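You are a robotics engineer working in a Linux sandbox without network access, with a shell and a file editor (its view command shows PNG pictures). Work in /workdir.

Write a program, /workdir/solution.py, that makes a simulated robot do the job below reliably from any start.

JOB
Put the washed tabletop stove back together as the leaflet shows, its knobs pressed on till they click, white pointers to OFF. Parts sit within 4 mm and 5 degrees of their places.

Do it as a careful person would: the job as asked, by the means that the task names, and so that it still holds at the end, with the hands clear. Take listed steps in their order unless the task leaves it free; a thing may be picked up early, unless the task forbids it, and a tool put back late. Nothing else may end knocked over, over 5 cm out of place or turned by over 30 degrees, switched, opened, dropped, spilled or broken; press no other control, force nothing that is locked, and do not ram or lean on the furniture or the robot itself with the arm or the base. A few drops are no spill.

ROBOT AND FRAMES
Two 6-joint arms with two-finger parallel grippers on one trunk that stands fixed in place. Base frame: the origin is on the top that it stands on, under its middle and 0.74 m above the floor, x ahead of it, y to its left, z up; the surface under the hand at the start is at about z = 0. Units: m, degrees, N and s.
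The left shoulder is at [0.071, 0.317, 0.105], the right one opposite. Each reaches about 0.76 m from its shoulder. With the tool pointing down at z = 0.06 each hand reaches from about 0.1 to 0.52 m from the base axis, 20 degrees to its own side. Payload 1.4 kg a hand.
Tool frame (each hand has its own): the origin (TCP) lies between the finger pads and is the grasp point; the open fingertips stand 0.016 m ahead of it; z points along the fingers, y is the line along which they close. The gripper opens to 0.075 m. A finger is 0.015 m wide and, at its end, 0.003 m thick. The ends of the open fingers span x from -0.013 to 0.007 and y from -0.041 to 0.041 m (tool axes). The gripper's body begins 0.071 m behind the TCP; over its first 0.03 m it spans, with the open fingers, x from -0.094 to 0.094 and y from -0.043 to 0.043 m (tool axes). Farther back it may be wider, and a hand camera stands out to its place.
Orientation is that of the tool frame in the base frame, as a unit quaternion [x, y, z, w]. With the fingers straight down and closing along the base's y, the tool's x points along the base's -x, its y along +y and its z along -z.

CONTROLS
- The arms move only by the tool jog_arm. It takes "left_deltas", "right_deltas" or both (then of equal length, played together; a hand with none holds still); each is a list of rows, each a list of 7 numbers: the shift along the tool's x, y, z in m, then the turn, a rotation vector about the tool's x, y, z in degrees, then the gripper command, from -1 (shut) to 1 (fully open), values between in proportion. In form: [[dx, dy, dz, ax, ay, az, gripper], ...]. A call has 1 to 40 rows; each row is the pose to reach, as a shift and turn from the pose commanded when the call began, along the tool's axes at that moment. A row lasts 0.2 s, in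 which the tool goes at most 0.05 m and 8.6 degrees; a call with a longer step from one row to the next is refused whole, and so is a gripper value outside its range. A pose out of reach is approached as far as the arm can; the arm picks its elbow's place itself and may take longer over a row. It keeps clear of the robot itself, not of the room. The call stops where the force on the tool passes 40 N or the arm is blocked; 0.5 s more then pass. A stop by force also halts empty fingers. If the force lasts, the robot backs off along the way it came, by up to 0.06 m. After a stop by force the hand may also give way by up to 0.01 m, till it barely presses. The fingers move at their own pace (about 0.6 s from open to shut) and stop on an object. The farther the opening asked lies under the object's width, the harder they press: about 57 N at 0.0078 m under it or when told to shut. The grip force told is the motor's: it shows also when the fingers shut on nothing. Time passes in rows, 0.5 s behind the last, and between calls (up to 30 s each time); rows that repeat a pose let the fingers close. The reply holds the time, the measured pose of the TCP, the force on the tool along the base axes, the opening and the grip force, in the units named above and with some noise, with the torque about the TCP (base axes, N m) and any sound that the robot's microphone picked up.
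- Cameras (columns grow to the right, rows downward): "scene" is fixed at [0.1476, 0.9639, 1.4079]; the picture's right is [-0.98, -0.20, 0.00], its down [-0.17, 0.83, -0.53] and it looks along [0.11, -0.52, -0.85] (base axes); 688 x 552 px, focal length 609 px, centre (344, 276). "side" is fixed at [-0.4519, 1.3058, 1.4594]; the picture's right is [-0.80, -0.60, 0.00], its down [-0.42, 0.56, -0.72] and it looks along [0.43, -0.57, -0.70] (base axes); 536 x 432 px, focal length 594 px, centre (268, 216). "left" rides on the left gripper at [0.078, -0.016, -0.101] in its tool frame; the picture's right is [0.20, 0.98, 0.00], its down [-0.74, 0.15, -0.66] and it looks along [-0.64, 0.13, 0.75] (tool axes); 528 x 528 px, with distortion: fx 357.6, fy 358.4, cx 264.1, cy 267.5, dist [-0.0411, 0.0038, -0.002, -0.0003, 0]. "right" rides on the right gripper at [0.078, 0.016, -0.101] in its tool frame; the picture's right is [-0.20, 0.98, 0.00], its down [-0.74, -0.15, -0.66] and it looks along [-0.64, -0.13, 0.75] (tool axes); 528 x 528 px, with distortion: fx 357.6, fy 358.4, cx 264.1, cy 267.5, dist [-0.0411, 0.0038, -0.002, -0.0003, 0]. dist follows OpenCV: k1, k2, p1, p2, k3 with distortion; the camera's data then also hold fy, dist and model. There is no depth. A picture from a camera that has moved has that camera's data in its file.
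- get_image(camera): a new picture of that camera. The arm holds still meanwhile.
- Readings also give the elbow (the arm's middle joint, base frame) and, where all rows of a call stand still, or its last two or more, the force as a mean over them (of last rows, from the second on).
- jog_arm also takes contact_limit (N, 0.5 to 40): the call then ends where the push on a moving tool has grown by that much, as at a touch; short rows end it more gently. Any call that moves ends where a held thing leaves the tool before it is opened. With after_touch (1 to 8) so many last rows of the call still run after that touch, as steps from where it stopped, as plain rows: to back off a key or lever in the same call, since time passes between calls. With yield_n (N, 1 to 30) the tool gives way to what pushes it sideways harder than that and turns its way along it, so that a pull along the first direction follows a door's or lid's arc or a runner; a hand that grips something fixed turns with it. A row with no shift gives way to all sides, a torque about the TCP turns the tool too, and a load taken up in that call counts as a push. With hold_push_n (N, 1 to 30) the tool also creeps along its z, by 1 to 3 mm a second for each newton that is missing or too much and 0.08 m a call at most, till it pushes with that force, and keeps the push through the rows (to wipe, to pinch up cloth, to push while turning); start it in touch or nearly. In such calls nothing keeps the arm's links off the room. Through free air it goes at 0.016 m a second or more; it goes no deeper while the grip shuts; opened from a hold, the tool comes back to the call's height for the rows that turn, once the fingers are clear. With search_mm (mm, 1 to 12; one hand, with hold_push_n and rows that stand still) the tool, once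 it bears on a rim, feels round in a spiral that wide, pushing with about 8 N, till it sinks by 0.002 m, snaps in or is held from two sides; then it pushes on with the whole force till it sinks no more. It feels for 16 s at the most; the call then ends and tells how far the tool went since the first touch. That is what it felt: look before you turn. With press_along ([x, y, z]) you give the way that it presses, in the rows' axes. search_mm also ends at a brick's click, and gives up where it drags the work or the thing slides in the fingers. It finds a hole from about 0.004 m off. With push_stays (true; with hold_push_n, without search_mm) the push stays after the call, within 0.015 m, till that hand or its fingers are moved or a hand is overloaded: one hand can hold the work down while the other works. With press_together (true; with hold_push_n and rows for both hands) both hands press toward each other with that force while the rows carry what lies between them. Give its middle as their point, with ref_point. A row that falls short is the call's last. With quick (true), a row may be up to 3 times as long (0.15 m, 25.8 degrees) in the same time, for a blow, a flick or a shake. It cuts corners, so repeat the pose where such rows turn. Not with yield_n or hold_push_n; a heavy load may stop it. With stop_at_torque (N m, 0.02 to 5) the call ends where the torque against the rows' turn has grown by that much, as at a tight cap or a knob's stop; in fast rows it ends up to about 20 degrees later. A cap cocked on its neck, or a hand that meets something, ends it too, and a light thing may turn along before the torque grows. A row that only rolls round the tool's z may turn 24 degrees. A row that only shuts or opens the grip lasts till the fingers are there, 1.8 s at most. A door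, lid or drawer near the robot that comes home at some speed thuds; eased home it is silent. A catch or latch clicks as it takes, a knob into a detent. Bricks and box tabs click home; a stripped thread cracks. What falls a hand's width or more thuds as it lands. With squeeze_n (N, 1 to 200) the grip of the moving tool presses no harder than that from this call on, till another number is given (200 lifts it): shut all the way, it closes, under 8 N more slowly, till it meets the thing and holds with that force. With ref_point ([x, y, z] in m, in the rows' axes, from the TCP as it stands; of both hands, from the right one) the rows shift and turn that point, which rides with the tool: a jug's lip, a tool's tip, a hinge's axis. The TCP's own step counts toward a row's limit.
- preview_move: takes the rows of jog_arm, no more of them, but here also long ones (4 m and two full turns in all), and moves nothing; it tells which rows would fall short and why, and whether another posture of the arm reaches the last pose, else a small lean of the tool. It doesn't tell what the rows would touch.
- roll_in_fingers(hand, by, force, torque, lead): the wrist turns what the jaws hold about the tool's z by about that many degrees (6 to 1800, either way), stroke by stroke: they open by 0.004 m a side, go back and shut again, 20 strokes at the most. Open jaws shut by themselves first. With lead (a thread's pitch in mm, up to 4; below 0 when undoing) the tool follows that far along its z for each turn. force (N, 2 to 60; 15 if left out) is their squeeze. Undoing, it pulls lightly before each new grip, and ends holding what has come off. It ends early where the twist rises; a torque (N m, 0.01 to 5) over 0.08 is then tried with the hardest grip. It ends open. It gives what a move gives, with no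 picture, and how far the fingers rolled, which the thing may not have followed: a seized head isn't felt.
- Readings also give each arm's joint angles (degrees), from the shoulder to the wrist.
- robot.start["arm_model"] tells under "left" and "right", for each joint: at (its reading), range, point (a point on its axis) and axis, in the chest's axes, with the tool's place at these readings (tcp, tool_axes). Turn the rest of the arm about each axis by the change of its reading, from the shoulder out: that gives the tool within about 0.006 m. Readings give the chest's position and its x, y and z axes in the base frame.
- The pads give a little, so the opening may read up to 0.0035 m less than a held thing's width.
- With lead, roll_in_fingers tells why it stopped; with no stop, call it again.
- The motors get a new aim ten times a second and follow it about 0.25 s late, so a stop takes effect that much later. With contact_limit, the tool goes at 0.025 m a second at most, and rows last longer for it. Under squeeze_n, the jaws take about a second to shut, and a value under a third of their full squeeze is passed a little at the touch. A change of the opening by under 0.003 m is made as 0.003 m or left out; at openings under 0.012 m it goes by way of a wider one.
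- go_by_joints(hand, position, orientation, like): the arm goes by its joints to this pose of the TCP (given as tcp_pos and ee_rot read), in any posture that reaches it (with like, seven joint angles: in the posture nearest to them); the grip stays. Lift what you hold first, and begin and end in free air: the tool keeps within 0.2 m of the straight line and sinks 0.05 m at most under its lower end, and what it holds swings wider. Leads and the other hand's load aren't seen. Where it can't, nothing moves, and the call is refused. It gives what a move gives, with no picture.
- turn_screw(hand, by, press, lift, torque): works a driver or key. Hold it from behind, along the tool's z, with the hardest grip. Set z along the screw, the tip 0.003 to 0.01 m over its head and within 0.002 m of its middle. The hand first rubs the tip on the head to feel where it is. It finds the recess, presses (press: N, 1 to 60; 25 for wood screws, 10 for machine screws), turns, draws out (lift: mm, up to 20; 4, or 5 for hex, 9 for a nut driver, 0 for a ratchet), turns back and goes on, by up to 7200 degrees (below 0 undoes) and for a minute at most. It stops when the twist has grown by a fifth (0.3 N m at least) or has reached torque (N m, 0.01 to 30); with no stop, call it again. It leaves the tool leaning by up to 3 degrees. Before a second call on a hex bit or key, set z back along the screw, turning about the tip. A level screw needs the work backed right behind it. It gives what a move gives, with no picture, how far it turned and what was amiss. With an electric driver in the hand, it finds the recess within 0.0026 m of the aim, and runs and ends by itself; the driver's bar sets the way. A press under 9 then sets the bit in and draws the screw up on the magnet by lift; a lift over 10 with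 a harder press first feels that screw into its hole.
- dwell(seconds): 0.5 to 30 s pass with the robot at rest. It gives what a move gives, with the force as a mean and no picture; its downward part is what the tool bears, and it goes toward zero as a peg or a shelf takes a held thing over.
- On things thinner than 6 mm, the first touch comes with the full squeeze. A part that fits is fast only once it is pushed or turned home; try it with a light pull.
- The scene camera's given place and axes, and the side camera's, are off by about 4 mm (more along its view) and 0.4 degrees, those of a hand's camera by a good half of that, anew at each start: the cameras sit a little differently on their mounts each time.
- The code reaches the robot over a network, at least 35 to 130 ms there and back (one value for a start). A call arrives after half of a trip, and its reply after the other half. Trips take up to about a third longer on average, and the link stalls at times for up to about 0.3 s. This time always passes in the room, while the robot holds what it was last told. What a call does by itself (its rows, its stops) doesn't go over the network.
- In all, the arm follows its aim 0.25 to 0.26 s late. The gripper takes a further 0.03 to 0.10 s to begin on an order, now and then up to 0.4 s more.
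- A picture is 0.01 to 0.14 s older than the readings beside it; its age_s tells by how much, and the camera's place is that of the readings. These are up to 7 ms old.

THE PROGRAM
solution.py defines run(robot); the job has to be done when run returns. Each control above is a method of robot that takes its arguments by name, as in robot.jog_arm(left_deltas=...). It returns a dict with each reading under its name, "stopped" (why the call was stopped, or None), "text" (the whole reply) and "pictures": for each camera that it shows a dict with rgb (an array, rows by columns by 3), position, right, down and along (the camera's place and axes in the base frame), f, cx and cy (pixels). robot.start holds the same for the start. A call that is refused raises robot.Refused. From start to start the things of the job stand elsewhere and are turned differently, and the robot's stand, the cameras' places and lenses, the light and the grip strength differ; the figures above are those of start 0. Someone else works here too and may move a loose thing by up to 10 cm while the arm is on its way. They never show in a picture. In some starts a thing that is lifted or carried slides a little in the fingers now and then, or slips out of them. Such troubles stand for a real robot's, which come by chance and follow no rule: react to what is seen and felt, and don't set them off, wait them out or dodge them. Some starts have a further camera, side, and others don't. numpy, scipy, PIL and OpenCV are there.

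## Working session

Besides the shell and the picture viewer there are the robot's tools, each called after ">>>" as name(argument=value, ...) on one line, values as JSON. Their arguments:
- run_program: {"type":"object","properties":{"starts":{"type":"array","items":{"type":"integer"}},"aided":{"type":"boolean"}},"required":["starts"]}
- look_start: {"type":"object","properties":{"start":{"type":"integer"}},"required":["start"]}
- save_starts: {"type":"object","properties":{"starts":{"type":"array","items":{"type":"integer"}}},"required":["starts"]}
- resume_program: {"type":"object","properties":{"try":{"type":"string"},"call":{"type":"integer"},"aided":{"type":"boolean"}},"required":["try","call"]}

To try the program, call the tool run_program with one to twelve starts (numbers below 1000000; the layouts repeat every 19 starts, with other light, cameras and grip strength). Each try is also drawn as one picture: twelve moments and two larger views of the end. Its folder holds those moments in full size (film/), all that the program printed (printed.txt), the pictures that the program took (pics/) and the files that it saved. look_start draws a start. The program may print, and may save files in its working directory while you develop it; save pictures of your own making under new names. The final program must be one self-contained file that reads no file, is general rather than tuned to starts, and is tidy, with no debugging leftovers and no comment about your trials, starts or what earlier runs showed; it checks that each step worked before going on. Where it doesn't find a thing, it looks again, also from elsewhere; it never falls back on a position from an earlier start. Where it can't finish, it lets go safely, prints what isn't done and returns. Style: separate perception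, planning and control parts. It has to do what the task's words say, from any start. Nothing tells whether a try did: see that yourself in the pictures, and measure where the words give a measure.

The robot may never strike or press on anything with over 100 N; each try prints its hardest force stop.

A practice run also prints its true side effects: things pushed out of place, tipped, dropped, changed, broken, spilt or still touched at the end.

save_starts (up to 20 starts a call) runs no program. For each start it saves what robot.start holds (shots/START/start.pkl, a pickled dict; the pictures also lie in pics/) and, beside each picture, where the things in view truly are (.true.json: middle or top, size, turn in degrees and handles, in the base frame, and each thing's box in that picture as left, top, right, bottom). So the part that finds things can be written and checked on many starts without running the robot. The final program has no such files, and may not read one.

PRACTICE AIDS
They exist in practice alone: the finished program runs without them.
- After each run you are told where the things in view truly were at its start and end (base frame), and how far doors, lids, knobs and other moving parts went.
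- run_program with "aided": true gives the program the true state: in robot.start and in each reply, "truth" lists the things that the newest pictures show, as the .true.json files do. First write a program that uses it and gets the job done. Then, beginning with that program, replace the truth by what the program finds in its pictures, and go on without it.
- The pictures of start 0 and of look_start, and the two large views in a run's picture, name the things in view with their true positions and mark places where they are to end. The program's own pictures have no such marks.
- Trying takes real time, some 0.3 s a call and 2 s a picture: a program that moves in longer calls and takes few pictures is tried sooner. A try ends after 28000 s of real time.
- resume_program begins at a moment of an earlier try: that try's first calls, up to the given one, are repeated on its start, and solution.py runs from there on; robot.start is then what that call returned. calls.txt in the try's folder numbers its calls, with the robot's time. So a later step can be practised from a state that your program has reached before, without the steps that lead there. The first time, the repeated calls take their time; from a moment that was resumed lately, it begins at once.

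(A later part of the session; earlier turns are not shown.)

```bash
cd /workdir; cat src/d_parts.py
```

```text
# ----------------------------------------------------------------------
# The loose parts
# ----------------------------------------------------------------------
# How a family looks from above: its hues, and the radii in mm that it fills and leaves free.
LOOKS = {"bowl": (("cool", "light"), [(25, 48)], [(0, 16), (59, 67)]),
         "ring": (("brass",), [(0, 22)], [(36, 44)]),
         "cover": (("cool", "dark"), [(0, 17)], [(35, 43)]),
         "support": (("cool", "dark"), [(54, 61)], [(41, 48), (68, 75)]),
         "knob": (("red",), [(0, 14)], [(26, 34)])}
# Shiny side walls mirror the wood, so of these parts only the top keeps its hue.
TOPS = {kind: Shape([(0, kind.radius / MM, top - 0.5, top)])
        for kind, top in [(BOWL, 14)] + [(cover, 13.1) for cover in COVERS]}
GAPS = {KNOB: Shape(boxes=[POINTER]), BOWL: Shape([(0, 21.3, 2.5, 3)])}
MOST_OBLIQUE = {"bowl": 76, "ring": 85, "cover": 62, "support": 72, "knob": 80}
LEAST_SCORE = {"bowl": 0.52, "ring": 0.6, "cover": 0.6, "support": 0.52, "knob": 0.6}
# The ways in which a part that has toppled comes to rest.
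STANCES = {"ring": [rot_x(90 * DEG)],
           "knob": [rot_y(93 * DEG), rot_y(-93 * DEG), rot_x(124 * DEG), rot_x(180 * DEG)]}
STRIPE = np.array([[x, 0, 25.2] for x in (3, 5.5, 8, 10.5, 13)]) * MM
PRONGS = np.vstack([[[r, 0, z] for r, z in ((38, 40), (44, 40), (50, 40), (56, 40), (60, 40), (60, 30), (60, 22))]
                    @ rot_z(yaw * DEG).T for yaw in (45, 135, 225, 315)]) * MM


def hues(view):
    """Maps of how brass, red, cool (unlike wood), dark and light each pixel is."""
    if view.hues is None:
        logs = np.log(cv2.GaussianBlur(view.rgb, (0, 0), 0.8) + 6)
        u, v = logs[..., 0] - logs[..., 1], logs[..., 1] - logs[..., 2]
        view.hues = {"brass": np.clip((v - 0.6 * u - 0.17) / 0.16, 0, 1),
                     "red": np.clip((u - 0.7 * v - 0.27) / 0.3, 0, 1),
                     "cool": np.clip(0.5 - u - v, 0, 0.8) * 2, "dark": -logs.mean(2) * 0.7}
        view.hues["light"] = -view.hues["dark"]
        red = view.hues["red"]
        holes = cv2.morphologyEx(red, cv2.MORPH_CLOSE, np.ones((13, 13))) - red
        view.hues["stripe"] = cv2.GaussianBlur(holes * np.exp(logs[..., 1]) / 100, (0, 0), 2.5)
    return view.hues


def hue_at(view, hue, points):
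    return view.lens.lookup(hues(view)[hue], view.project(points))


def plan_view(view, height, cell):
    """A grid of points at a height round the camera, and which of them the view shows steeply enough."""
    x, y = np.meshgrid(*(np.arange(-0.48, 0.48, cell) + middle for middle in view.eye[:2]), indexing="ij")
    points = np.stack([x, y, 0 * x + height], -1)
    valid = view.shows(points, 1) & (-unit(points - view.eye)[..., 2] > np.cos(68 * DEG))
    return points, valid.astype(np.float32)


def peaks_of(score, points, least):
    peaks = (score > least) & (score == cv2.dilate(score, np.ones((11, 11))))
    return points[peaks][np.argsort(-score[peaks])]


def seeds(view, family, level, covers):
    """Places on a level where the picture has a patch of the family's hue and size."""
    cell = 0.003
    names, filled, free = LOOKS[family]
    points, valid = plan_view(view, level + 0.009, cell)
    pixels = view.project(points)
    radius = np.hypot(*np.mgrid[-25:26, -25:26]) * cell / MM
    kernels = [sum((a <= radius) & (radius <= b) for a, b in zones).astype(np.float32) for zones in (filled, free)]
    shares = [cv2.filter2D(valid, -1, kernel / kernel.sum()) for kernel in kernels]
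    score = 0
    for name in names:
        patch = view.sample(hues(view)[name], pixels) * valid
        inside, outside = (cv2.filter2D(patch, -1, kernel / kernel.sum()) / np.maximum(share, 0.1)
                           for kernel, share in zip(kernels, shares))
        score = np.maximum(score, (inside - outside) * (shares[0] > 0.55) * (shares[1] > 0.35))
    places = peaks_of(score, points, 0.25)
    return places[unhidden(view.eye, places, covers)][:10] - 0.009 * UP


def rim_seeds(view, kind, level):
    """Places on a level where the picture has a round edge of a part's size, whatever its hue."""
    cell, rim = 0.002, kind.shape.tubes[:, 1].max()
    points, valid = plan_view(view, level + 0.012, cell)
    along, across = np.gradient(view.sample(view.rgb, view.project(points)).mean(2))
    slope = along + 1j * across
    field = slope ** 2 / (abs(slope) ** 2 + 16) * valid
    u, v = np.mgrid[-36:37, -36:37] * cell
    kernel = np.exp(2j * np.arctan2(v, u)) * (abs(np.hypot(u, v) - rim) < 0.002 + 0.05 * rim)
    score = sum(cv2.filter2D(part(field), -1, part(kernel) / abs(kernel).sum()) for part in (np.real, np.imag))
    return peaks_of(score, points, 0.08)[:8] - 0.012 * UP


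def edge_step(view, kind, frame):
    return max(0.002, min(kind.radius / 16, 0.0035), norm(frame[:3, 3] - view.eye) / 110)


def match_outline(view, kind, frame, width, covers):
    """Measurement rows for the places near a part's outline where its hue ends."""
    step = edge_step(view, kind, frame)
    points, outwards = visible_edges(view, TOPS.get(kind, kind.shape), frame, 1.3 * step, covers, True)
    if kind in GAPS and tilt_of(frame) < TOPPLED:
        inner, away = visible_edges(view, GAPS[kind], frame, 0.6 * step, covers, True)
        points, outwards = np.vstack([points, inner]), np.vstack([outwards, -away])
    if not len(points):
        return np.zeros((0, 8))
    drop = 0
    for name in LOOKS[kind.family][0]:
        values, steps = profiles(view, points, outwards, np.ceil(2 * width) + 3, hues(view)[name])
        drop = drop + np.maximum(values[:, :-4] - values[:, 4:], 0)
    offsets, heights = best_peak(drop + 1e-4, steps[2:-2], width)
    return np.c_[points, view.slopes(points, outwards), offsets, np.clip((heights - 0.04) / 0.12, 0, 1)]


def match_part(view, kind, frame, width, covers):
    return match_edges(view, *visible_edges(view, kind.shape, frame, edge_step(view, kind, frame), covers), width)


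def fit(match, view, kind, frame, spread, widths, covers=(), start=None):
    """A part's pose that fits the picture, within a spread of the given pose."""
    return adjust(lambda trial, width: match(view, kind, trial, width, covers),
                  frame, frame @ shift(z=kind.height / 2), spread, widths, start)[0]


def confirmed(found, slack):
    """The share of the measured edges that lie where they should."""
    return (found[:, 7] * np.exp(-0.5 * (found[:, 6] / slack) ** 2)).sum() / (len(found) + 3)


def agreement(match, view, kind, frame, covers=(), slack=0.9):
    return confirmed(match(view, kind, frame, slack, covers), slack)


def share_in_view(view, kind, frame, covers=()):
    """How much of the side that a part turns to the camera is in the picture, and not hidden."""
    points = apply(frame, outline(kind))
    points = points[unhidden(view.eye, points, [(kind.shape, frame)])]
    return (view.shows(points) & unhidden(view.eye, points, covers)).sum() / max(len(points), 1)


def has_hue(view, kind, frame):
    points = apply(frame, kind.face)
    points = points[view.shows(points, 1)]
    if not len(points):
        return False
    brass, red, cool = (hue_at(view, name, points).mean() for name in ("brass", "red", "cool"))
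    if kind.family in ("ring", "knob"):
        return (brass if kind.family == "ring" else red) > 0.6
    around = hue_at(view, "cool", apply(frame, kind.face * [1.8, 1.8, 1])).mean()
    return brass < 0.3 and red < 0.3 and cool > max(0.45, around - 0.25 if kind.family == "cover" else 0)


def best_turn(view, kind, frame):
    """The pose turned about its axis to where a support's prongs or a knob's stripe are seen."""
    if not kind.turns:
        return frame
    trials = frame @ pose(rot_z(np.linspace(0, 2 * np.pi / kind.turns, 36, False)))
    if kind is KNOB:
        return trials[hue_at(view, "stripe", apply(trials, STRIPE)).sum(1).argmax()]
    points = apply(trials, PRONGS)
    likeness = hue_at(view, "dark", points) - hues(view)["dark"].min() + hue_at(view, "cool", points)
    seen = view.shows(points, 0)
    return trials[np.where(seen, likeness, np.median(likeness)).sum(1).argmax()]


def upright(frame, level):
    return pose(rot_z(yaw_of(frame)), (frame[0, 3], frame[1, 3], level))


def slide_to(view, kind, frame, level):
    """The pose moved along the line of sight until its underside is on a level."""
    ray = apply(frame, UP * kind.height / 2) - view.eye
    return shift(*(ray * (level - frame[2, 3]) / ray[2])) @ frame


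def rated(view, kind, frame, covers):
    """A part at a pose, with how well edges, outline and hue bear it out."""
    edges = agreement(match_part, view, kind, frame, covers)
    border = agreement(match_outline, view, kind, frame, covers, 1.5)
    return Thing(kind, frame, np.sqrt(edges * border) * has_hue(view, kind, frame), norm(frame[:3, 3] - view.eye))


def fit_lying(view, kind, frame, covers):
    """A part that lies flat near the given pose."""
    spread = [0.01, 0.01, 0.005, DEG / 2, DEG / 2, 0.3]
    trial = fit(match_outline, view, kind, best_turn(view, kind, frame), spread, (7, 4), covers)
    trial = best_turn(view, kind, shift(z=frame[2, 3] - trial[2, 3]) @ trial)
    rough = fit(match_outline, view, kind, trial, spread, (4, 2), covers)
    if agreement(match_outline, view, kind, rough, covers, 2.5) < 0.35:
        return Thing(kind, rough)
    starts = [rough] + [slide_to(view, kind, rough, frame[2, 3] + dz) for dz in (0.003, -0.007)
                        if kind in (KNOB, BOWL) and abs(rough[2, 3] - frame[2, 3] - dz) > 0.003]
    fits = [fit(match_part, view, kind, start, spread, (2, 1.2, 1, 1), covers) for start in starts]
    return max((rated(view, kind, trial, covers) for trial in fits), key=lambda thing: thing.score)


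def leaning(kind, frame, heading, lean):
    """A pose tilted about the part's middle towards a compass direction."""
    middle = shift(z=kind.height / 2)
    return frame @ middle @ pose(rot_z(heading) @ rot_y(lean) @ rot_z(-heading)) @ inv(middle)


def fit_leaning(view, kind, frame, covers):
    """A part that lies tilted over an edge, near the given pose."""
    lean = min(0.45, 0.01 / kind.radius)
    spread = [0.008, 0.008, 0.004, lean / 2, lean / 2, 0.3]
    trials = []
    for heading in np.arange(0, 360, 60 if kind is KNOB else 120) * DEG:
        trial = leaning(kind, frame, heading, lean)
        for widths in ((5, 3), (3, 2)):
            trial = fit(match_outline, view, kind, best_turn(view, kind, trial), spread, widths, covers)
        trials.append(rated(view, kind, fit(match_part, view, kind, trial, spread, (2.5, 1.5, 1), covers), covers))
    return max(trials, key=lambda thing: thing.score)


def is_pronged(thing):
    """Whether a part is a support beyond doubt: a bowl's rim alone doesn't fit that well."""
    return thing.kind is SUPPORT and thing.score > 0.58


def well_seen(view, thing, covers):
    family = thing.kind.family
    facing = unit(view.eye - thing.middle) @ thing.frame[:3, 2] > np.cos(MOST_OBLIQUE[family] * DEG)
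    return ((facing or thing.toppled) and thing.score > LEAST_SCORE[family]
            and share_in_view(view, thing.kind, thing.frame, covers) > (0.45 if is_pronged(thing) else 0.6))


def identify(view, family, place, covers):
    """The part of a family that best explains the picture at a place, or None."""
    kinds, level = [kind for kind in KINDS if kind.family == family], place[2]
    flat = [fit_lying(view, kind, shift(*place), covers) for kind in kinds]
    best = max(flat, key=lambda thing: thing.score - 3 * abs(thing.frame[2, 3] - level))
    if 0.15 < best.score < 0.78 and family != "cover":
        for thing in sorted(flat, key=lambda thing: -thing.score)[:2]:
            start = upright(slide_to(view, thing.kind, thing.frame, level), level)
            tilted = fit_leaning(view, thing.kind, start, covers)
            steepest = min(0.75, 0.016 / thing.kind.radius)
            if tilted.score > best.score + 0.04 and 5 * DEG < tilt_of(tilted.frame) < steepest:
                best = tilted
    on_level = abs(best.frame[2, 3] - level) < 0.006 + 0.05 * norm(view.eye - place)
    return best if on_level and well_seen(view, best, covers) else None


def track(view, kind, frame, spread, covers, doubt):
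    """A part near an expected pose, up to doubt pixels away; its score is the share of edges found."""
    widths = [width for width in (12, 8, 5, 3) if width <= doubt] + [2, 1.2, 1, 1]
    level = np.minimum(spread, [np.inf] * 3 + [0.01] * 2 + [np.inf])
    starts = [(frame, widths), (fit(match_part, view, kind, frame, level, widths[-6:-2], covers), widths[-3:]),
              (fit(match_outline, view, kind, frame, spread, widths[:-2], covers), widths[-4:])]
    fits = [fit(match_part, view, kind, frame, spread, tail, covers, start) for start, tail in starts]
    seen = [Thing(kind, trial, agreement(match_part, view, kind, trial, covers, 1.1),
                  norm(trial[:3, 3] - view.eye)) for trial in fits]
    return max(seen, key=lambda thing: thing.score - 0.5 * tilt_of(inv(frame) @ thing.frame))


def fit_fallen(view, kind, frame, covers):
    """A part near a pose that may lie higher or lower than that, and lean on something."""
    lean = min(0.45, 0.014 / kind.radius)
    spread = [0.01] * 3 + [lean / 2] * 2 + [0.3]
    starts = [frame] + [leaning(kind, frame, heading * DEG, lean) for heading in range(0, 360, 72)]
    trials = [track(view, kind, best_turn(view, kind, start), spread, covers, 12) for start in starts]
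    trials.sort(key=lambda thing: -thing.score)
    trials += [track(view, kind, best_turn(view, kind, thing.frame), spread, covers, 5) for thing in trials[:2]]
    best = max(trials, key=lambda thing: thing.score - 0.1 * tilt_of(thing.frame))
    caution = 0.9 if kind in COVERS else 1      # a bowl's rim is much like a cover's
    best.score *= caution * has_hue(view, kind, best.frame)
    return best


def fit_toppled(view, kind, middle, level, covers):
    """A ring or knob that has toppled onto a level, and is seen in line with a point."""
    starts, ray = [], middle - view.eye
    for stance, heading in itertools.product(STANCES[kind.family], np.arange(0, 360, 15) * DEG):
        frame = pose(rot_z(heading) @ stance) @ shift(z=-kind.height / 2)
        height = level - apply(frame, outline(kind))[:, 2].min()
        starts.append(shift(*view.eye + ray * (height - view.eye[2]) / ray[2]) @ frame)
    spread = [0.008] * 3 + [0.15] * 3
    trials = [fit(match_outline, view, kind, start, spread, (8, 4), covers) for start in starts]
    trials.sort(key=lambda frame: -agreement(match_part, view, kind, frame, covers, 2))
    fits = [track(view, kind, frame, spread, covers, 5) for frame in trials[:6]]
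    return max((rated(view, kind, thing.frame, covers) for thing in fits), key=lambda thing: thing.score)


def slot_contrast(view, kind, frame):
    """How clearly a ring's wall shows slots where a pose has them."""
    outwards = rot_z(np.arange(0, 360, 2) * DEG)[:, :, 0]
    points = apply(frame, outwards * kind.radius + 0.0115 * UP)
    shown = ((unit(view.eye - points) * (outwards @ frame[:3, :3].T)).sum(1) > 0.25) & view.shows(points, 1)
    dark = hue_at(view, "dark", points)
    return abs(dark - (np.roll(dark, 3) + np.roll(dark, -3)) / 2)[shown].sum() / (shown.sum() + 10)


def spigot_contrast(view, kind, frame):
    """How clearly the picture shows a cover's spigot where a pose has it."""
    edges = visible_edges(view, Shape(kind.shape.tubes[1] / MM), frame, 0.0015, [(kind.shape, frame)])
    if len(edges[0]) < 10:
        return 0.0
    dark, _ = profiles(view, *edges, 2.5, hues(view)["dark"])
    return np.median(abs(dark[:, 4:] - dark[:, :-4]).max(1))


def as_it_lies(view, thing, level, covers):
    """A part that was fitted as if it were upright, or the same one toppled if that explains the picture better."""
    kind = thing.kind
    if kind.family in STANCES:
        lying = fit_toppled(view, kind, thing.middle, level, covers)
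        if lying.toppled and lying.score > rated(view, kind, thing.frame, covers).score + 0.05:
            thing = lying
    over = thing.frame @ shift(*2 * kind.waist) @ pose(rot_x(np.pi))
    if kind in RINGS:
        upside_down = slot_contrast(view, kind, over) > 1.3 * slot_contrast(view, kind, thing.frame) + 0.01
    else:
        upside_down = kind in COVERS and spigot_contrast(view, kind, over) > 0.1
    return dataclasses.replace(thing, frame=over) if upside_down else thing


def track_held(view, kind, tool, hold):
    """A part in the fingers, where it may have slid along the pads or turned between them."""
    spread = [0.002] * 3 + [0.04] * 3
    seen = track(view, kind, tool @ hold, spread, [], 8)
    if seen.score < 0.55:
        tips = shift(z=0.01)
        turns = [rot_y(turn * DEG) for turn in range(-40, 41, 8)] + [rot_x(turn * DEG) for turn in (-22, -12, 12, 22)]
        slides = [shift(z=-drop) @ tool @ tips @ pose(turn) @ inv(tips) @ hold
                  for drop in (0, 0.005, 0.01) for turn in turns]
        slides.sort(key=lambda frame: -agreement(match_part, view, kind, frame, [], 3))
        for frame in slides[:6]:
            slid = track(view, kind, frame, spread, [], 8)
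            seen = slid if slid.score > seen.score + 0.05 else seen
    return seen


def rests_at(seen, target, slack):
    """Whether a part that has been seen lies at a pose as far as a picture can tell, and no more than slack aside."""
    off = inv(target) @ seen.frame
    if seen.kind is GUARD:
        ends = np.array([[0, y, GUARD.height] for y in (-0.19, 0.19)])
        moved = apply(off, ends) - ends
        return seen.score > 0.45 and (abs(moved) < [0.0065, 0.006, 0.012]).all() and np.ptp(moved[:, 0]) < slack
    turned = abs(yaw_of(off)) > 4.5 * DEG and seen.kind.turns
    return (seen.score > 0.45 and norm(off[:2, 3]) < slack and abs(off[2, 3]) < HOME
            and tilt_of(off) < 4.5 * DEG and not turned)


def sight_seat(view, kind, seat, covers):
    """A seat's pose as a view shows what the part goes onto there; None if that isn't there."""
    shape, place = kind.guide
    middle = (seat @ place)[:3, 3]
    covers = [body for body in covers if body[0] is not shape or norm(body[1][:3, 3] - middle) > 0.02]

    def measure(frame, width):
        return match_edges(view, *visible_edges(view, shape, frame @ place, 0.0015, covers), width)

    seen, _ = adjust(measure, seat, seat, [0.002, 0.002, 0.0008] + [0.002] * 3, (5, 3, 2, 1.2, 1, 1))
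    return seen if confirmed(measure(seen, 1.1), 1.1) > 0.35 else None


def edge_directions(view):
    """A map of the picture's edges: twice their direction as a phase, their clearness as a size up to 1."""
    if view.directions is None:
        down, across = np.gradient(cv2.GaussianBlur(view.rgb, (0, 0), 1), axis=(0, 1))
        slope = across + 1j * down
        field = (slope ** 2).sum(2) / ((abs(slope) ** 2).sum(2) + 15)
        view.directions = cv2.GaussianBlur(field.real, (0, 0), 1) + 1j * cv2.GaussianBlur(field.imag, (0, 0), 1)
    return view.directions


def swings(pivot, across, up, roll=0.0):
    """Turns of the guard about the point of its trim at y = pivot.

    They take its farther end up to so far across and up or down, and its lower edge up to roll aside.
    """
    lever, centre = GUARD.radius + abs(pivot), shift(0, pivot, GUARD.height)
    across, up, roll = (grid.ravel() for grid in np.meshgrid(
        *(np.linspace(-reach, reach, 2 * round(reach / 0.0015) + 1) for reach in (across, up, roll))))
    return centre @ pose(rot_z(across / lever) @ rot_x(up / lever) @ rot_y(roll / GUARD.height)) @ inv(centre)


def slides(reach):
    """Shifts of a long thing along its length."""
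    return pose(pos=np.outer(np.arange(-reach, reach, 0.001), [0, 1, 0]))


def best_move(views, shape, frame, moves, covers):
    """The pose after that one of the moves which lays the most of a shape's edges on edges in the pictures."""
    trials, scores = frame @ moves, 0
    for view in views:
        points, normals = visible_edges(view, shape, frame, 0.003, covers)
        local = view.local(apply(trials @ inv(frame), points))
        found = view.lens.lookup(edge_directions(view), view.lens.pixels(local))
        along = (found * (normals @ [1, -1j]) ** 2).real
        scores = scores + ((along - 0.35) * view.lens.shows(local)) @ np.maximum(norm(points - view.eye), 0.2) ** -2
    return trials[np.argmax(scores)]


def sight_guard(views, shape, frame, searches, covers):
    """The guard as several views show a shape of it, after trying each set of moves in turn."""
    def measure(trial, width):
        return np.vstack([match_edges(view, *visible_edges(view, shape, trial, 0.003, covers), width)
                          for view in views])

    for moves in searches:
        frame = best_move(views, shape, frame, moves, covers)
    spread = [0.002, 0.002, 0.0005, 0.002, 0.002, 0.01] if shape is TRIM else [0.002] * 3 + [0.01, 0.03, 0.01]
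    seen, _ = adjust(measure, frame, frame @ shift(z=GUARD.height), spread, (2.5, 1.5, 1.2, 1))
    return Thing(GUARD, seen, confirmed(measure(seen, 1.1), 1.1))


def standing_guard(views, frame, covers):
    """The guard in its holders, where its plate mirrors the board and only the trim can be made out."""
    line = [swings(end, 0.012, 0) for end in (GUARD.radius, -GUARD.radius)]
    return sight_guard(views, TRIM, frame, 2 * (line + [slides(0.06)]), covers)


def guard_on_stove(views, frame, covers):
    """The guard as it was let go: either end may be in its clip, on it or beside it."""
    line = [swings(end, 0.015, 0.03) for end in (GUARD.radius, -GUARD.radius)]
    searches = 2 * (line + [slides(0.015)]) + [swings(0, 0.0015, 0.003, 0.0045)]
    return sight_guard(views, GUARD.shape, frame, searches, covers)


def guard_in_hand(views, frame, grip, end, covers):
    """The guard held at y = grip, where it may have sagged or turned, as views of its end at y = end show it."""
    for reach in (0.036, 0.12):
        searches = [swings(grip, 0.009, reach, 0.003), slides(0.03), swings(end, 0.004, 0.012),
                    swings(grip, 0.004, 0.006, 0.006), slides(0.01)]
        seen = sight_guard(views, GUARD.shape, frame, searches, covers)
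        if seen.score > 0.45:
            break
    return seen


def print_match(views, frame, blur):
    """How well views agree on what is printed on the leaflet, if it stands at a pose."""
    z, y = np.mgrid[0.04:0.25:0.003, -0.15:0.15:0.003]
    points = apply(frame @ LEAFLET_LEAN, np.stack([0 * y, y, z], -1))
    total = power = count = np.zeros(y.shape)
    for view in views:
        shown = view.shows(points).astype(np.float32)
        patch = view.sample(hues(view)["dark"], view.project(points)) * shown
        fine, coarse = (cv2.GaussianBlur(patch, (0, 0), size) / (cv2.GaussianBlur(shown, (0, 0), size) + 1e-4)
                        for size in (blur, 2 * blur + 2))
        detail = (fine - coarse) * shown
        total, power, count = total + detail, power + detail ** 2, count + shown
    return (total ** 2 - power).sum() / ((power * (count - 1)).sum() + 1e-9)


def find_leaflet(views):
    """The leaflet's pose from the stove, in views whose poses are taken from the stove."""
    frame = shift(0.19, 0, 0.003 - PLATE_HEIGHT)
    for blur, steps in ((2, np.arange(-6, 7)), (1, np.arange(-3, 4) / 2), (0.5, np.arange(-2, 3) / 5)):
        for moves in (pose(pos=np.outer(steps, [0.01, 0, 0])), pose(rot_z(steps * 2.5 * DEG))):
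            frame = max(frame @ moves, key=functools.partial(print_match, views, blur=blur))
    if print_match(views, frame, 1) < 0.6:
        return NEAREST_LEAFLET
    return best_move(views, LEAFLET_FACE, frame @ LEAFLET_LEAN, slides(0.07), [(CASING, np.eye(4))])


def overlap(a, b):
    if GUARD in (a.kind, b.kind):
        return a.kind is b.kind
    return norm(a.middle - b.middle) < 0.8 * (a.kind.radius + b.kind.radius)


def merit(thing):
    """How much a sighting counts against others of the same place."""
    return thing.score - max(thing.range - 0.25, 0) + 3 * thing.kind.radius + 0.25 * thing.kind.is_wide


def mistakable(view, thing, other):
    """Whether a part seen in a view may really be the other one, nearer or farther along the line of sight."""
    similar = (thing.kind.family == other.kind.family
               or (thing.kind.is_wide and other.kind.is_wide and not is_pronged(thing)))
    return similar and norm(np.cross(unit(thing.middle - view.eye), other.middle - view.eye)) < 0.4 * other.kind.radius


def find_parts(view, level, covers):
    """All round parts that a view shows at about a level."""
    fits = [identify(view, family, place, covers) for family in LOOKS
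            for place in seeds(view, family, level, covers)]
    found = []
    for thing in sorted(filter(None, fits), key=merit, reverse=True):
        if not any(overlap(thing, other) for other in found):
            found.append(thing)
    return found


def find_guard(views, level):
    """Rough pose of the guard standing on a level: a long grey bar at the height of its trim."""
    cell = 0.002
    x, y = np.meshgrid(np.arange(0, 0.75, cell), np.arange(-0.9, 0.9, cell), indexing="ij")
    points = np.stack([x, y, 0 * x + level + GUARD.height - 0.002], -1)
    total, count = 0, 0
    for view in views:
        shown = (view.shows(points) & (norm(points - view.eye) < 0.5)).astype(np.float32)
        patch = view.sample(hues(view)["cool"] + 0.5 * hues(view)["dark"], view.project(points))
        ridge = np.clip(cv2.morphologyEx(patch, cv2.MORPH_TOPHAT, np.ones((9, 9))), 0, 0.4)
        total, count = total + ridge * shown, count + shown
    evidence = total / (count + 0.3)
    u, v = np.mgrid[-110:111, -110:111] * cell
    best = 0.05, None
    for yaw in np.arange(0, 180, 1.5) * DEG:
        across, along = abs(u * np.cos(yaw) + v * np.sin(yaw)), abs(v * np.cos(yaw) - u * np.sin(yaw))
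        bar = (across < 0.004) & (along < 0.2)
        beside = (across < 0.014) & (along < 0.215) & ((across > 0.007) | (along > 0.203))
        score = cv2.filter2D(evidence, -1, (bar / bar.sum() - beside / beside.sum()).astype(np.float32))
        index = np.unravel_index(score.argmax(), score.shape)
        if score[index] > best[0]:
            best = score[index], pose(rot_z(yaw), (x[index], y[index], level))
    return best[1]
```

```bash
cd /workdir; cat src/b_models.py; cat stress.py dev.py tail4.py
```

```text
# ======================================================================
# Models: the arms, the stove and its parts
# ======================================================================
JOINT_LOW = np.array([-148, -88, 18, -88, -88, -118]) * DEG
JOINT_HIGH = np.array([148, 118, 175, 88, 88, 118]) * DEG
SHOULDER_OFFSET, UPPER_ARM, WRIST_LINK = 0.02, 0.264, 0.0742
FULL_STRETCH = 0.519    # from shoulder to wrist
FOREARM = np.array([-0.0604, 0.0, 0.2449])
HAND = np.array([0.044, 0.0, 0.1665])
FULL_OPENING = 0.075
# A finger from its tip backwards: tool z, x of its back edge, thickness.
FINGER = np.array([[16, -5, 2], [8, -11, 3.5], [0, -17, 5], [-10, -28, 6.5], [-20, -40, 11],
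                   [-30, -57, 15], [-40, -80, 19], [-55, -98, 24], [-71, -98, 24]]) * MM
FINGER_FRONT = 6 * MM
FINGERTIPS = np.array([[5.7, 39.6, 16], [5.7, -39.6, 16]]) * MM


def arm_base(side):
    return np.array([0.06, 0.3 * side, 0.105])


def chain(side, q):
    """Tool pose, and a point on and the direction of each joint axis."""
    q = np.moveaxis(np.asarray(q, float), -1, 0)
    turret = rot_z(q[0])
    upper = turret @ rot_y(q[1])
    fore = upper @ rot_y(q[2])
    wrist = fore @ rot_y(q[3])
    hand = wrist @ rot_x(q[4]) @ rot_z(q[5])
    shoulder = arm_base(side) + turret[..., 0] * SHOULDER_OFFSET
    elbow = shoulder + upper[..., 2] * UPPER_ARM
    pitch = elbow + fore @ FOREARM
    swivel = pitch + wrist[..., 2] * WRIST_LINK
    points = [0 * shoulder + arm_base(side), shoulder, elbow, pitch, swivel, swivel]
    axes = [turret[..., 2]] + [turret[..., 1]] * 3 + [wrist[..., 0], hand[..., 2]]
    return pose(hand, swivel + hand @ HAND), np.stack(points, -2), np.stack(axes, -2)


def forward(side, q):
    return chain(side, q)[0]


def wrist_place(side, tool):
    """The turret's angle, and in its plane: the hand's rotation, its pitch, and the wrist out and up."""
    swivel = tool[..., :3, 3] - tool[..., :3, :3] @ HAND - arm_base(side)
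    turret = np.arctan2(swivel[..., 1], swivel[..., 0])
    rest = rot_z(-turret) @ tool[..., :3, :3]
    pitch = np.arctan2(rest[..., 0, 2], rest[..., 2, 2]) % (2 * np.pi)
    out = norm(swivel[..., :2]) - SHOULDER_OFFSET - WRIST_LINK * np.sin(pitch)
    return turret, rest, pitch, out, swivel[..., 2] - WRIST_LINK * np.cos(pitch)


def inverse(side, tool):
    """Joint angles for tool poses; NaN where a pose is out of reach."""
    turret, rest, pitch, out, up = wrist_place(side, tool)
    fore = norm(FOREARM)
    cosine = (out ** 2 + up ** 2 - UPPER_ARM ** 2 - fore ** 2) / (2 * UPPER_ARM * fore)
    bend = np.arccos(np.where(abs(cosine) <= 1, cosine, np.nan))
    shoulder = np.arctan2(out, up) - np.arctan2(fore * np.sin(bend), UPPER_ARM + fore * cosine)
    elbow = bend + np.arctan2(-FOREARM[0], FOREARM[2])
    return np.stack([turret, shoulder, elbow, pitch - shoulder - elbow,
                     np.arcsin(np.clip(-rest[..., 1, 2], -1, 1)),
                     np.arctan2(rest[..., 1, 0], rest[..., 1, 1])], -1)


def joint_room(q):
    """How far a posture is from a joint limit or from having its wrist over the base; negative beyond."""
    upper, fore, wrist = np.moveaxis(np.cumsum(q[..., 1:4], -1), -1, 0)
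    out = (SHOULDER_OFFSET + UPPER_ARM * np.sin(upper) + FOREARM[0] * np.cos(fore)
           + FOREARM[2] * np.sin(fore) + WRIST_LINK * np.sin(wrist))
    room = np.minimum(q - JOINT_LOW, JOINT_HIGH - q).min(-1)
    return np.nan_to_num(np.minimum(room, (out - 0.06) / 0.3), nan=-1.0)


def sag(side, q, centre):
    """How far the joints give under the guard's weight, when its centre is at a point of the tool frame."""
    tool, points, axes = chain(side, q)
    levers = (np.cross(apply(tool, [centre]) - points, -UP) * axes).sum(-1)
    return levers * np.array([2, 2, 2, 16, 16, 16]) * DEG


def gravity_torque(side, q):
    tool, points, axes = chain(side, q)
    masses = [(1, 1.3, (points[..., 1, :] + points[..., 2, :]) / 2),
              (2, 1.0, (points[..., 2, :] + points[..., 3, :]) / 2),
              (3, 0.4, points[..., 4, :]),
              (5, 0.7, points[..., 4, :] + tool[..., :3, :3] @ [0.01, 0, 0.06])]
    return sum((np.cross(centre[..., None, :] - points, -9.81 * mass * UP) * axes).sum(-1)
               * (np.arange(6) <= link) for link, mass, centre in masses)


class ArmModel:
    """Where hand and camera really are for given joint readings.

    Its errors: base shift and tilt (5), joint zeros (6), joint flex per N m (6), camera mount (6).
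    """
    USUAL = np.r_[0.012, 0, -0.002, 0, -0.8 * DEG, np.array([0, 0, -0.4, 2.5, 0.8, 1]) * DEG,
                  np.array([0, 0.06, 0.19, 0.53, 1.8, 3.8]) * DEG, np.zeros(6)]
    SPREAD = np.r_[0.012, 0.005, 0.005, 0.3 * DEG, 0.7 * DEG,
                   np.array([0.8, 0.6, 0.8, 2.5, 2, 2.5]) * DEG,
                   np.array([0.01, 0.04, 0.08, 0.3, 0.8, 1.5]) * DEG, 0.002, 0.002, 0.0035, [0.2 * DEG] * 3]

    def __init__(self, side, mount, errors=USUAL):
        self.side, self.nominal_mount, self.errors = side, mount, np.array(errors)
        foot = shift(*arm_base(side))
        self.base = foot @ from_vector(np.r_[errors[:5], 0]) @ inv(foot)
        self.mount = mount @ from_vector(errors[17:])

    def bend(self, q):
        return self.errors[5:11] + self.errors[11:17] * gravity_torque(self.side, q)

    def tool(self, q):
        return self.base @ forward(self.side, q + self.bend(q))

    def joints(self, tool):
        """Readings for tool poses, and how far each is from a limit or from full stretch."""
        q = inverse(self.side, inv(self.base) @ tool)
        q = q - self.bend(q - self.errors[5:11])
        slack = FULL_STRETCH - np.hypot(*wrist_place(self.side, tool)[3:])
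        return q, np.minimum(joint_room(q), slack / (2 * MM) * DEG)

    def camera(self, q, read_camera):
        mount = inv(forward(self.side, q)) @ read_camera
        return self.tool(q) @ mount @ inv(self.nominal_mount) @ self.mount


def finger_points(opening, sign, across=2):
    """Points on the inner and outer face of one finger."""
    return np.array([[x, sign * (opening / 2 + y), z] for z, back, thickness in FINGER
                     for x in np.linspace(back, FINGER_FRONT, across) for y in (0, thickness)])


# The stove's frame: middle of its top plate, x to the back, z up.
PLATE_HEIGHT, PLATE_DEPTH, PLATE_WIDTH = 0.056, 0.2012, 0.452
BURNER_PITCH, BURNER_X, STEM_X, CLIP_X = 0.1456, 0.018, -0.0783, 0.0936
BURNERS = {"large": 1, "small": 0, "medium": -1}
POSTS = {size: Shape([(0, 18.5, 0, 12), (bore, bore + 1.75, 12, 22)])
         for size, bore in (("large", 13.95), ("small", 6.35), ("medium", 9.7))}
STEM = Shape([(0, 11, 0, 2.9), (0, 2.9, 2.9, 10.6)])
CLIP = Shape(boxes=[(0, -5.8, -2.1, -14.3, 11.5, 0, 24.8), (0, 2.1, 5.8, -14.3, 11.5, 0, 24.8),
                    (0, -5.8, 5.8, 11.5, 15.4, 0, 24.8)])
CASING = Shape(boxes=[(0, -105, 105, -230, 230, -56, 0)])
FITTINGS = ([(POSTS[size], shift(BURNER_X, k * BURNER_PITCH)) for size, k in BURNERS.items()]
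            + [(STEM, shift(STEM_X, k * BURNER_PITCH)) for k in BURNERS.values()]
            + [(CLIP, shift(CLIP_X, 0.19)), (CLIP, pose(rot_z(np.pi), (CLIP_X, -0.19, 0)))])
CLIP_VIEW = np.array([CLIP_X - 0.01, 0.18, 0.05])    # a camera aimed here sees the left clip and the guard's end


def oval(centre, width, height):
    angle = np.linspace(0, 2 * np.pi, 25)
    return np.c_[centre + width * np.cos(angle), height * np.sin(angle)]


# The words round each stem: their place beside it, and their strokes in mm as one reads them.
WORDS = {
    "HI": ((0.0, 0.0312), [[(-5.45, -4.85), (-5.45, 4.85)], [(0.97, -4.85), (0.97, 4.85)],
                           [(-5.45, 0), (0.97, 0)], [(5.45, -4.85), (5.45, 4.85)]]),
    "LO": ((0.0, -0.0311), [[(-7.3, -4.85), (-7.3, 4), (-1.45, 4)], oval(3.7, 3.7, 4.1)]),
    "OFF": ((0.0279, 0.0002), [oval(-7.3, 3.3, 3.6), [(-0.97, 4.35), (-0.97, -3.5), (4.2, -3.5)],
                               [(-0.97, 0.2), (3.9, 0.2)], [(6.4, 0.2), (11.35, 0.2)],
                               [(6.4, 4.35), (6.4, -3.5), (11.65, -3.5)]]),
}
LETTERING = [(word, np.array([STEM_X + x, k * BURNER_PITCH + y, 0.0]))
             for k in (-1, 0, 1) for word, ((x, y), _) in WORDS.items()]

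# The leaflet leans back on a stand behind the stove. Its frame is at the middle of its lower edge, z up its face.
LEAFLET = Shape(boxes=[(0, -2, 170, -212, 212, -20, 304)])
LEAFLET_FACE = Shape(boxes=[(0, 0, 1, -210, 210, 0, 302)])
LEAFLET_LEAN = pose(rot_y(30 * DEG))
NEAREST_LEAFLET = pose(rot_y(20 * DEG), (0.135, 0, -PLATE_HEIGHT))      # from the stove, as long as it isn't found
# The camera pole stands between the arms' feet.
TRUNK = [(Shape([(0, 55, 0, 900)]), np.eye(4))] + [
    (Shape([(0, 40, -105, 0)], [(0, -37, 37, -100, 100, -105, -88)]), shift(*arm_base(side))) for side in (1, -1)]
FOOT = Shape(boxes=[(0, -15, 15, -85, 85, -105, -58)])     # the core of an arm's foot, from the arm's base
# The arms keep to the table round the stove: beyond it are walls and the window sill.
BOUNDS = Shape(boxes=[(0, -900, 900, -1000, -745, -100, 900), (0, -900, 900, 850, 1000, -100, 900),
                      (0, 425, 900, -900, 900, -100, 900), (0, 375, 900, -900, 900, 160, 900)])
BOARD_HEIGHT = 0.01
TABLE_LEVEL = 0.007     # loose parts lie about this high: on a board, beside it or over its edge


def fixtures(stove, leaflet):
    """Shapes and poses of the large things that stay where they are."""
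    return [(CASING, stove), (LEAFLET, stove @ leaflet), (BOUNDS, shift(*stove[:3, 3]))] + TRUNK


def fittings(stove):
    return [(shape, stove @ place) for shape, place in FITTINGS]


@dataclasses.dataclass(eq=False)
class Kind:
    """A sort of part. Its frame has the origin in the middle of its underside, z up."""
    name: str
    family: str
    shape: Shape
    radius: float
    height: float
    turns: int      # it looks the same so many times in a full turn; 0 for round parts
    seats: list     # its places in the stove's frame
    lead: float     # how far above its seat it first meets what guides it
    guide: tuple = None     # the shape that it goes onto, and that shape's pose from the seat

    @property
    def is_wide(self):
        """Whether it goes round a burner, and is too large for the free parts of the plate."""
        return self.family in ("bowl", "support")

    @property
    def waist(self):
        """The middle of its first tube."""
        return UP * self.shape.tubes[0, 2:].mean()

    @property
    def face(self):
        """Points that show its hue: on the top of its first tube, or within a ring, whose top mirrors the room."""
        r_in, r_out, _, top = self.shape.tubes[0]
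        radius = (r_in + r_out) / 2 if r_in else 0.75 * r_out
        return rot_z(np.arange(16) * np.pi / 8) @ [radius, 0, self.waist[2] if self.family == "ring" else top]


def burner_seats(z, x=BURNER_X, sizes=BURNERS):
    return [shift(x, BURNERS[size] * BURNER_PITCH, z) for size in sizes]


BOWL = Kind("drip bowl", "bowl", Shape([(21.4, 50, 0, 3), (50, 52, 3, 14)]),
            0.052, 0.014, 0, burner_seats(0), 0.012)
RINGS = [Kind(size + " flame ring", "ring", Shape([(bore, radius, 0, 17)]),
              radius * MM, 0.017, 0, burner_seats(0.012, sizes=[size]), 0.010, (POSTS[size], shift(z=-0.012)))
         for size, bore, radius in (("large", 17.5, 28.6), ("small", 10, 19.15), ("medium", 13.45, 23.6))]
COVERS = [Kind(size + " flame cover", "cover", Shape([(0, radius, 6, 13.1), (0, spigot, 0, 6)]),
               radius * MM, 0.014, 0, burner_seats(0.023, sizes=[size]), 0.006, (ring.shape, shift(z=-0.011)))
          for ring, size, spigot, radius in zip(RINGS, BURNERS, (16, 8.3, 12), (30, 20.5, 25))]
SUPPORT = Kind("pot support", "support",
               Shape([(53.5, 59.9, 0, 11.6)], [(yaw, *box) for yaw in (45, 135, 225, 315) for box in (
                   (55, 62, -2.6, 2.6, 11.6, 34.2), (34.5, 62, -2.6, 2.6, 34.2, 44.5))]),
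               0.063, 0.045, 4, burner_seats(0), 0.014)
GUARD_BOXES = [(0, -1, 1, -200, 200, 0, 67), (0, -4, 4, -200, 200, 67, 75)]
GUARD = Kind("wind guard", "guard", Shape(boxes=GUARD_BOXES), 0.2, 0.075, 2, [shift(CLIP_X)], 0.025)
TRIM = Shape(boxes=GUARD_BOXES[1:])
POINTER = (0, 1.9, 13.8, -1.7, 1.7, 25, 25.5)
KNOB = Kind("knob", "knob", Shape([(0, 16.1, 0, 8.9)], [(0, -14.6, 14.6, -5.4, 5.4, 8.9, 25), POINTER]),
            0.016, 0.026, 1, burner_seats(0.003, STEM_X), 0.0095, (STEM, shift(z=-0.003)))
HOME = 0.003    # a part that stops higher than this over its seat has caught on something
TOPPLED = 60 * DEG      # a part that is tilted more than this lies on its side or upside down
STEPS = [[BOWL], RINGS, COVERS, [SUPPORT], [GUARD], [KNOB]]
KINDS = [kind for step in STEPS for kind in step]


@functools.lru_cache(None)
def outline(kind):
    return kind.shape.edges(np.array([1.0, 0, 0]), min(0.012, kind.radius / 2))[0]


@dataclasses.dataclass(eq=False)
class Thing:
    """A part that has been seen."""
    kind: Kind
    frame: np.ndarray
    score: float = 0.0
    range: float = 0.0      # from how far it was seen
    seat: int = None        # which of its kind's seats it has been put on
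    doubtful: bool = False  # it may no longer be where it was seen

    @property
    def middle(self):
        return apply(self.frame, UP * self.kind.height / 2)

    @property
    def toppled(self):
        return tilt_of(self.frame) > TOPPLED

def _stress():
    import zlib
    state={}
    rests,travel,init=Workshop.rests,Arm.travel,Workshop.__init__
    def init_(s,robot):
        init(s,robot); state['rng']=np.random.default_rng(zlib.crc32(robot.start['pictures']['scene']['rgb'].tobytes())); state['done']=set()
    def rests_(s,thing,views,slack):
        ok=rests(s,thing,views,slack); fam=thing.kind.family
        if ok and _sys._getframe(1).f_code.co_name=='transfer' and fam not in state['done'] and state['rng'].random()<{'support':0.35,'guard':0.3,'knob':0.06}.get(fam,0.12):
            state['done'].add(fam); print('FORCED miss',thing.kind.name,'slack',slack); return False
        return ok
    def travel_(s,path,speed=1.0):
        if speed<1 and s.burden is None and len(path)>2 and norm(path[-1]-path[0])>0.2 and state['rng'].random()<0.08:
            k=max(2,int(len(path)*state['rng'].uniform(0,0.7))); travel(s,path[:k],speed)
            s.grip(s.width+0.012); s.grip(0); print('FORCED drop',forward(s.side,s.q)[:3,3]*1e3)
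            raise Setback('dropped')
        travel(s,path,speed)
    Workshop.rests,Arm.travel,Workshop.__init__=rests_,travel_,init_
_stress()


# ---------------------------------------------------------------- dev logging
import pickle as _pk, time as _tm, sys as _sys, traceback as _tb
class _Log:
    def __init__(s, r):
        s.r = r; s.start = r.start; s.Refused = r.Refused; s.f = open('log.pk', 'wb'); s.n = 0; s.truth = r.start.get('truth'); s.put('start', {}, r.start); s.clock = 0
    def put(s, name, kw, rep):
        d = dict(rep); d['pictures'] = {k: {**p, 'rgb': cv2.imencode('.png', p['rgb'])[1]} for k, p in rep.get('pictures', {}).items()}
        _pk.dump((name, kw, d), s.f); s.f.flush()
    def note(s, name, **kw): _pk.dump(('note', name, kw), s.f); s.f.flush()
    def __getattr__(s, name):
        def call(**kw):
            if _tm.process_time() > 1100: raise RuntimeError('dev cpu cap')
            try: rep = getattr(s.r, name)(**kw)
            except s.r.Refused as e: print('REFUSED', name, str(e)[:200]); _pk.dump(('refused', kw, str(e)), s.f); raise
            s.n += 1; s.put(name, kw, rep); s.truth = rep.get('truth', s.truth); s.clock = rep.get('clock', s.clock)
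            if rep.get('stopped'): print('  STOP', s.n, rep['stopped'])
            return rep
        return call
def _instrument(robot,job):
    w=job.shop; g=globals(); pic=w.picture; trk=g['track']; reh=Arm.rehearse; run_=Arm.run
    def picture(arm,*a,**k):
        v=pic(arm,*a,**k); v.n=robot.n; robot.note('view',frame=v.frame,arm=arm.name,width=arm.width,mount=w.model(arm).mount,tool=w.tool(arm),stove=w.stove,n=robot.n,tag=_sys._getframe(1).f_code.co_name,things=[(t.kind.name,t.frame,t.seat) for t in w.things]); return v
    def track(view,kind,frame,*a,**k):
        r=trk(view,kind,frame,*a,**k); robot.note('track',n=view.n,kind=kind.name,prior=frame,frame=r.frame,score=r.score,tag=_sys._getframe(1).f_code.co_name); return r
    def run(s,rows,**k):
        r=run_(s,rows,**k); robot.note('run',n=robot.n,arm=s.name,last=np.array(rows)[-1],q=s.q,tag=_sys._getframe(1).f_code.co_name); return r
    def rehearse(s,path,gate,tol,*a):
        robot.note('rehearse',n=robot.n,arm=s.name,path=path,gate=gate,tol=tol); return reh(s,path,gate,tol,*a)
    w.picture=picture; g['track']=track; Arm.rehearse=rehearse; Arm.run=run
def show(f):
    return (to_vector(f) * ([1e3] * 3 + [1 / DEG] * 3)).round(1)
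def run(robot):
    robot=_Log(robot); t0=_tm.process_time(); job=Assembly(robot); w=job.shop; np.set_printoptions(precision=1,suppress=True,linewidth=150)
    out=open('dev.txt','w'); real=print
    def pr(*a):
        real('%3d'%robot.n,*a,file=out,flush=True)
        if not str(a[0]).startswith(' '): real(robot.n,*a)
    globals()['print']=pr
    _instrument(robot,job)
    try:
        with going_on():
            job.prepare(); print(' lacking',[k.name for k in w.lacking(KINDS)],len(w.things))
            job.build(_STEPS)
        job.finish()
    except Exception: print(_tb.format_exc(limit=-3))
    print('cpu',round(_tm.process_time()-t0),'clock',robot.clock)
_STEPS=STEPS
```

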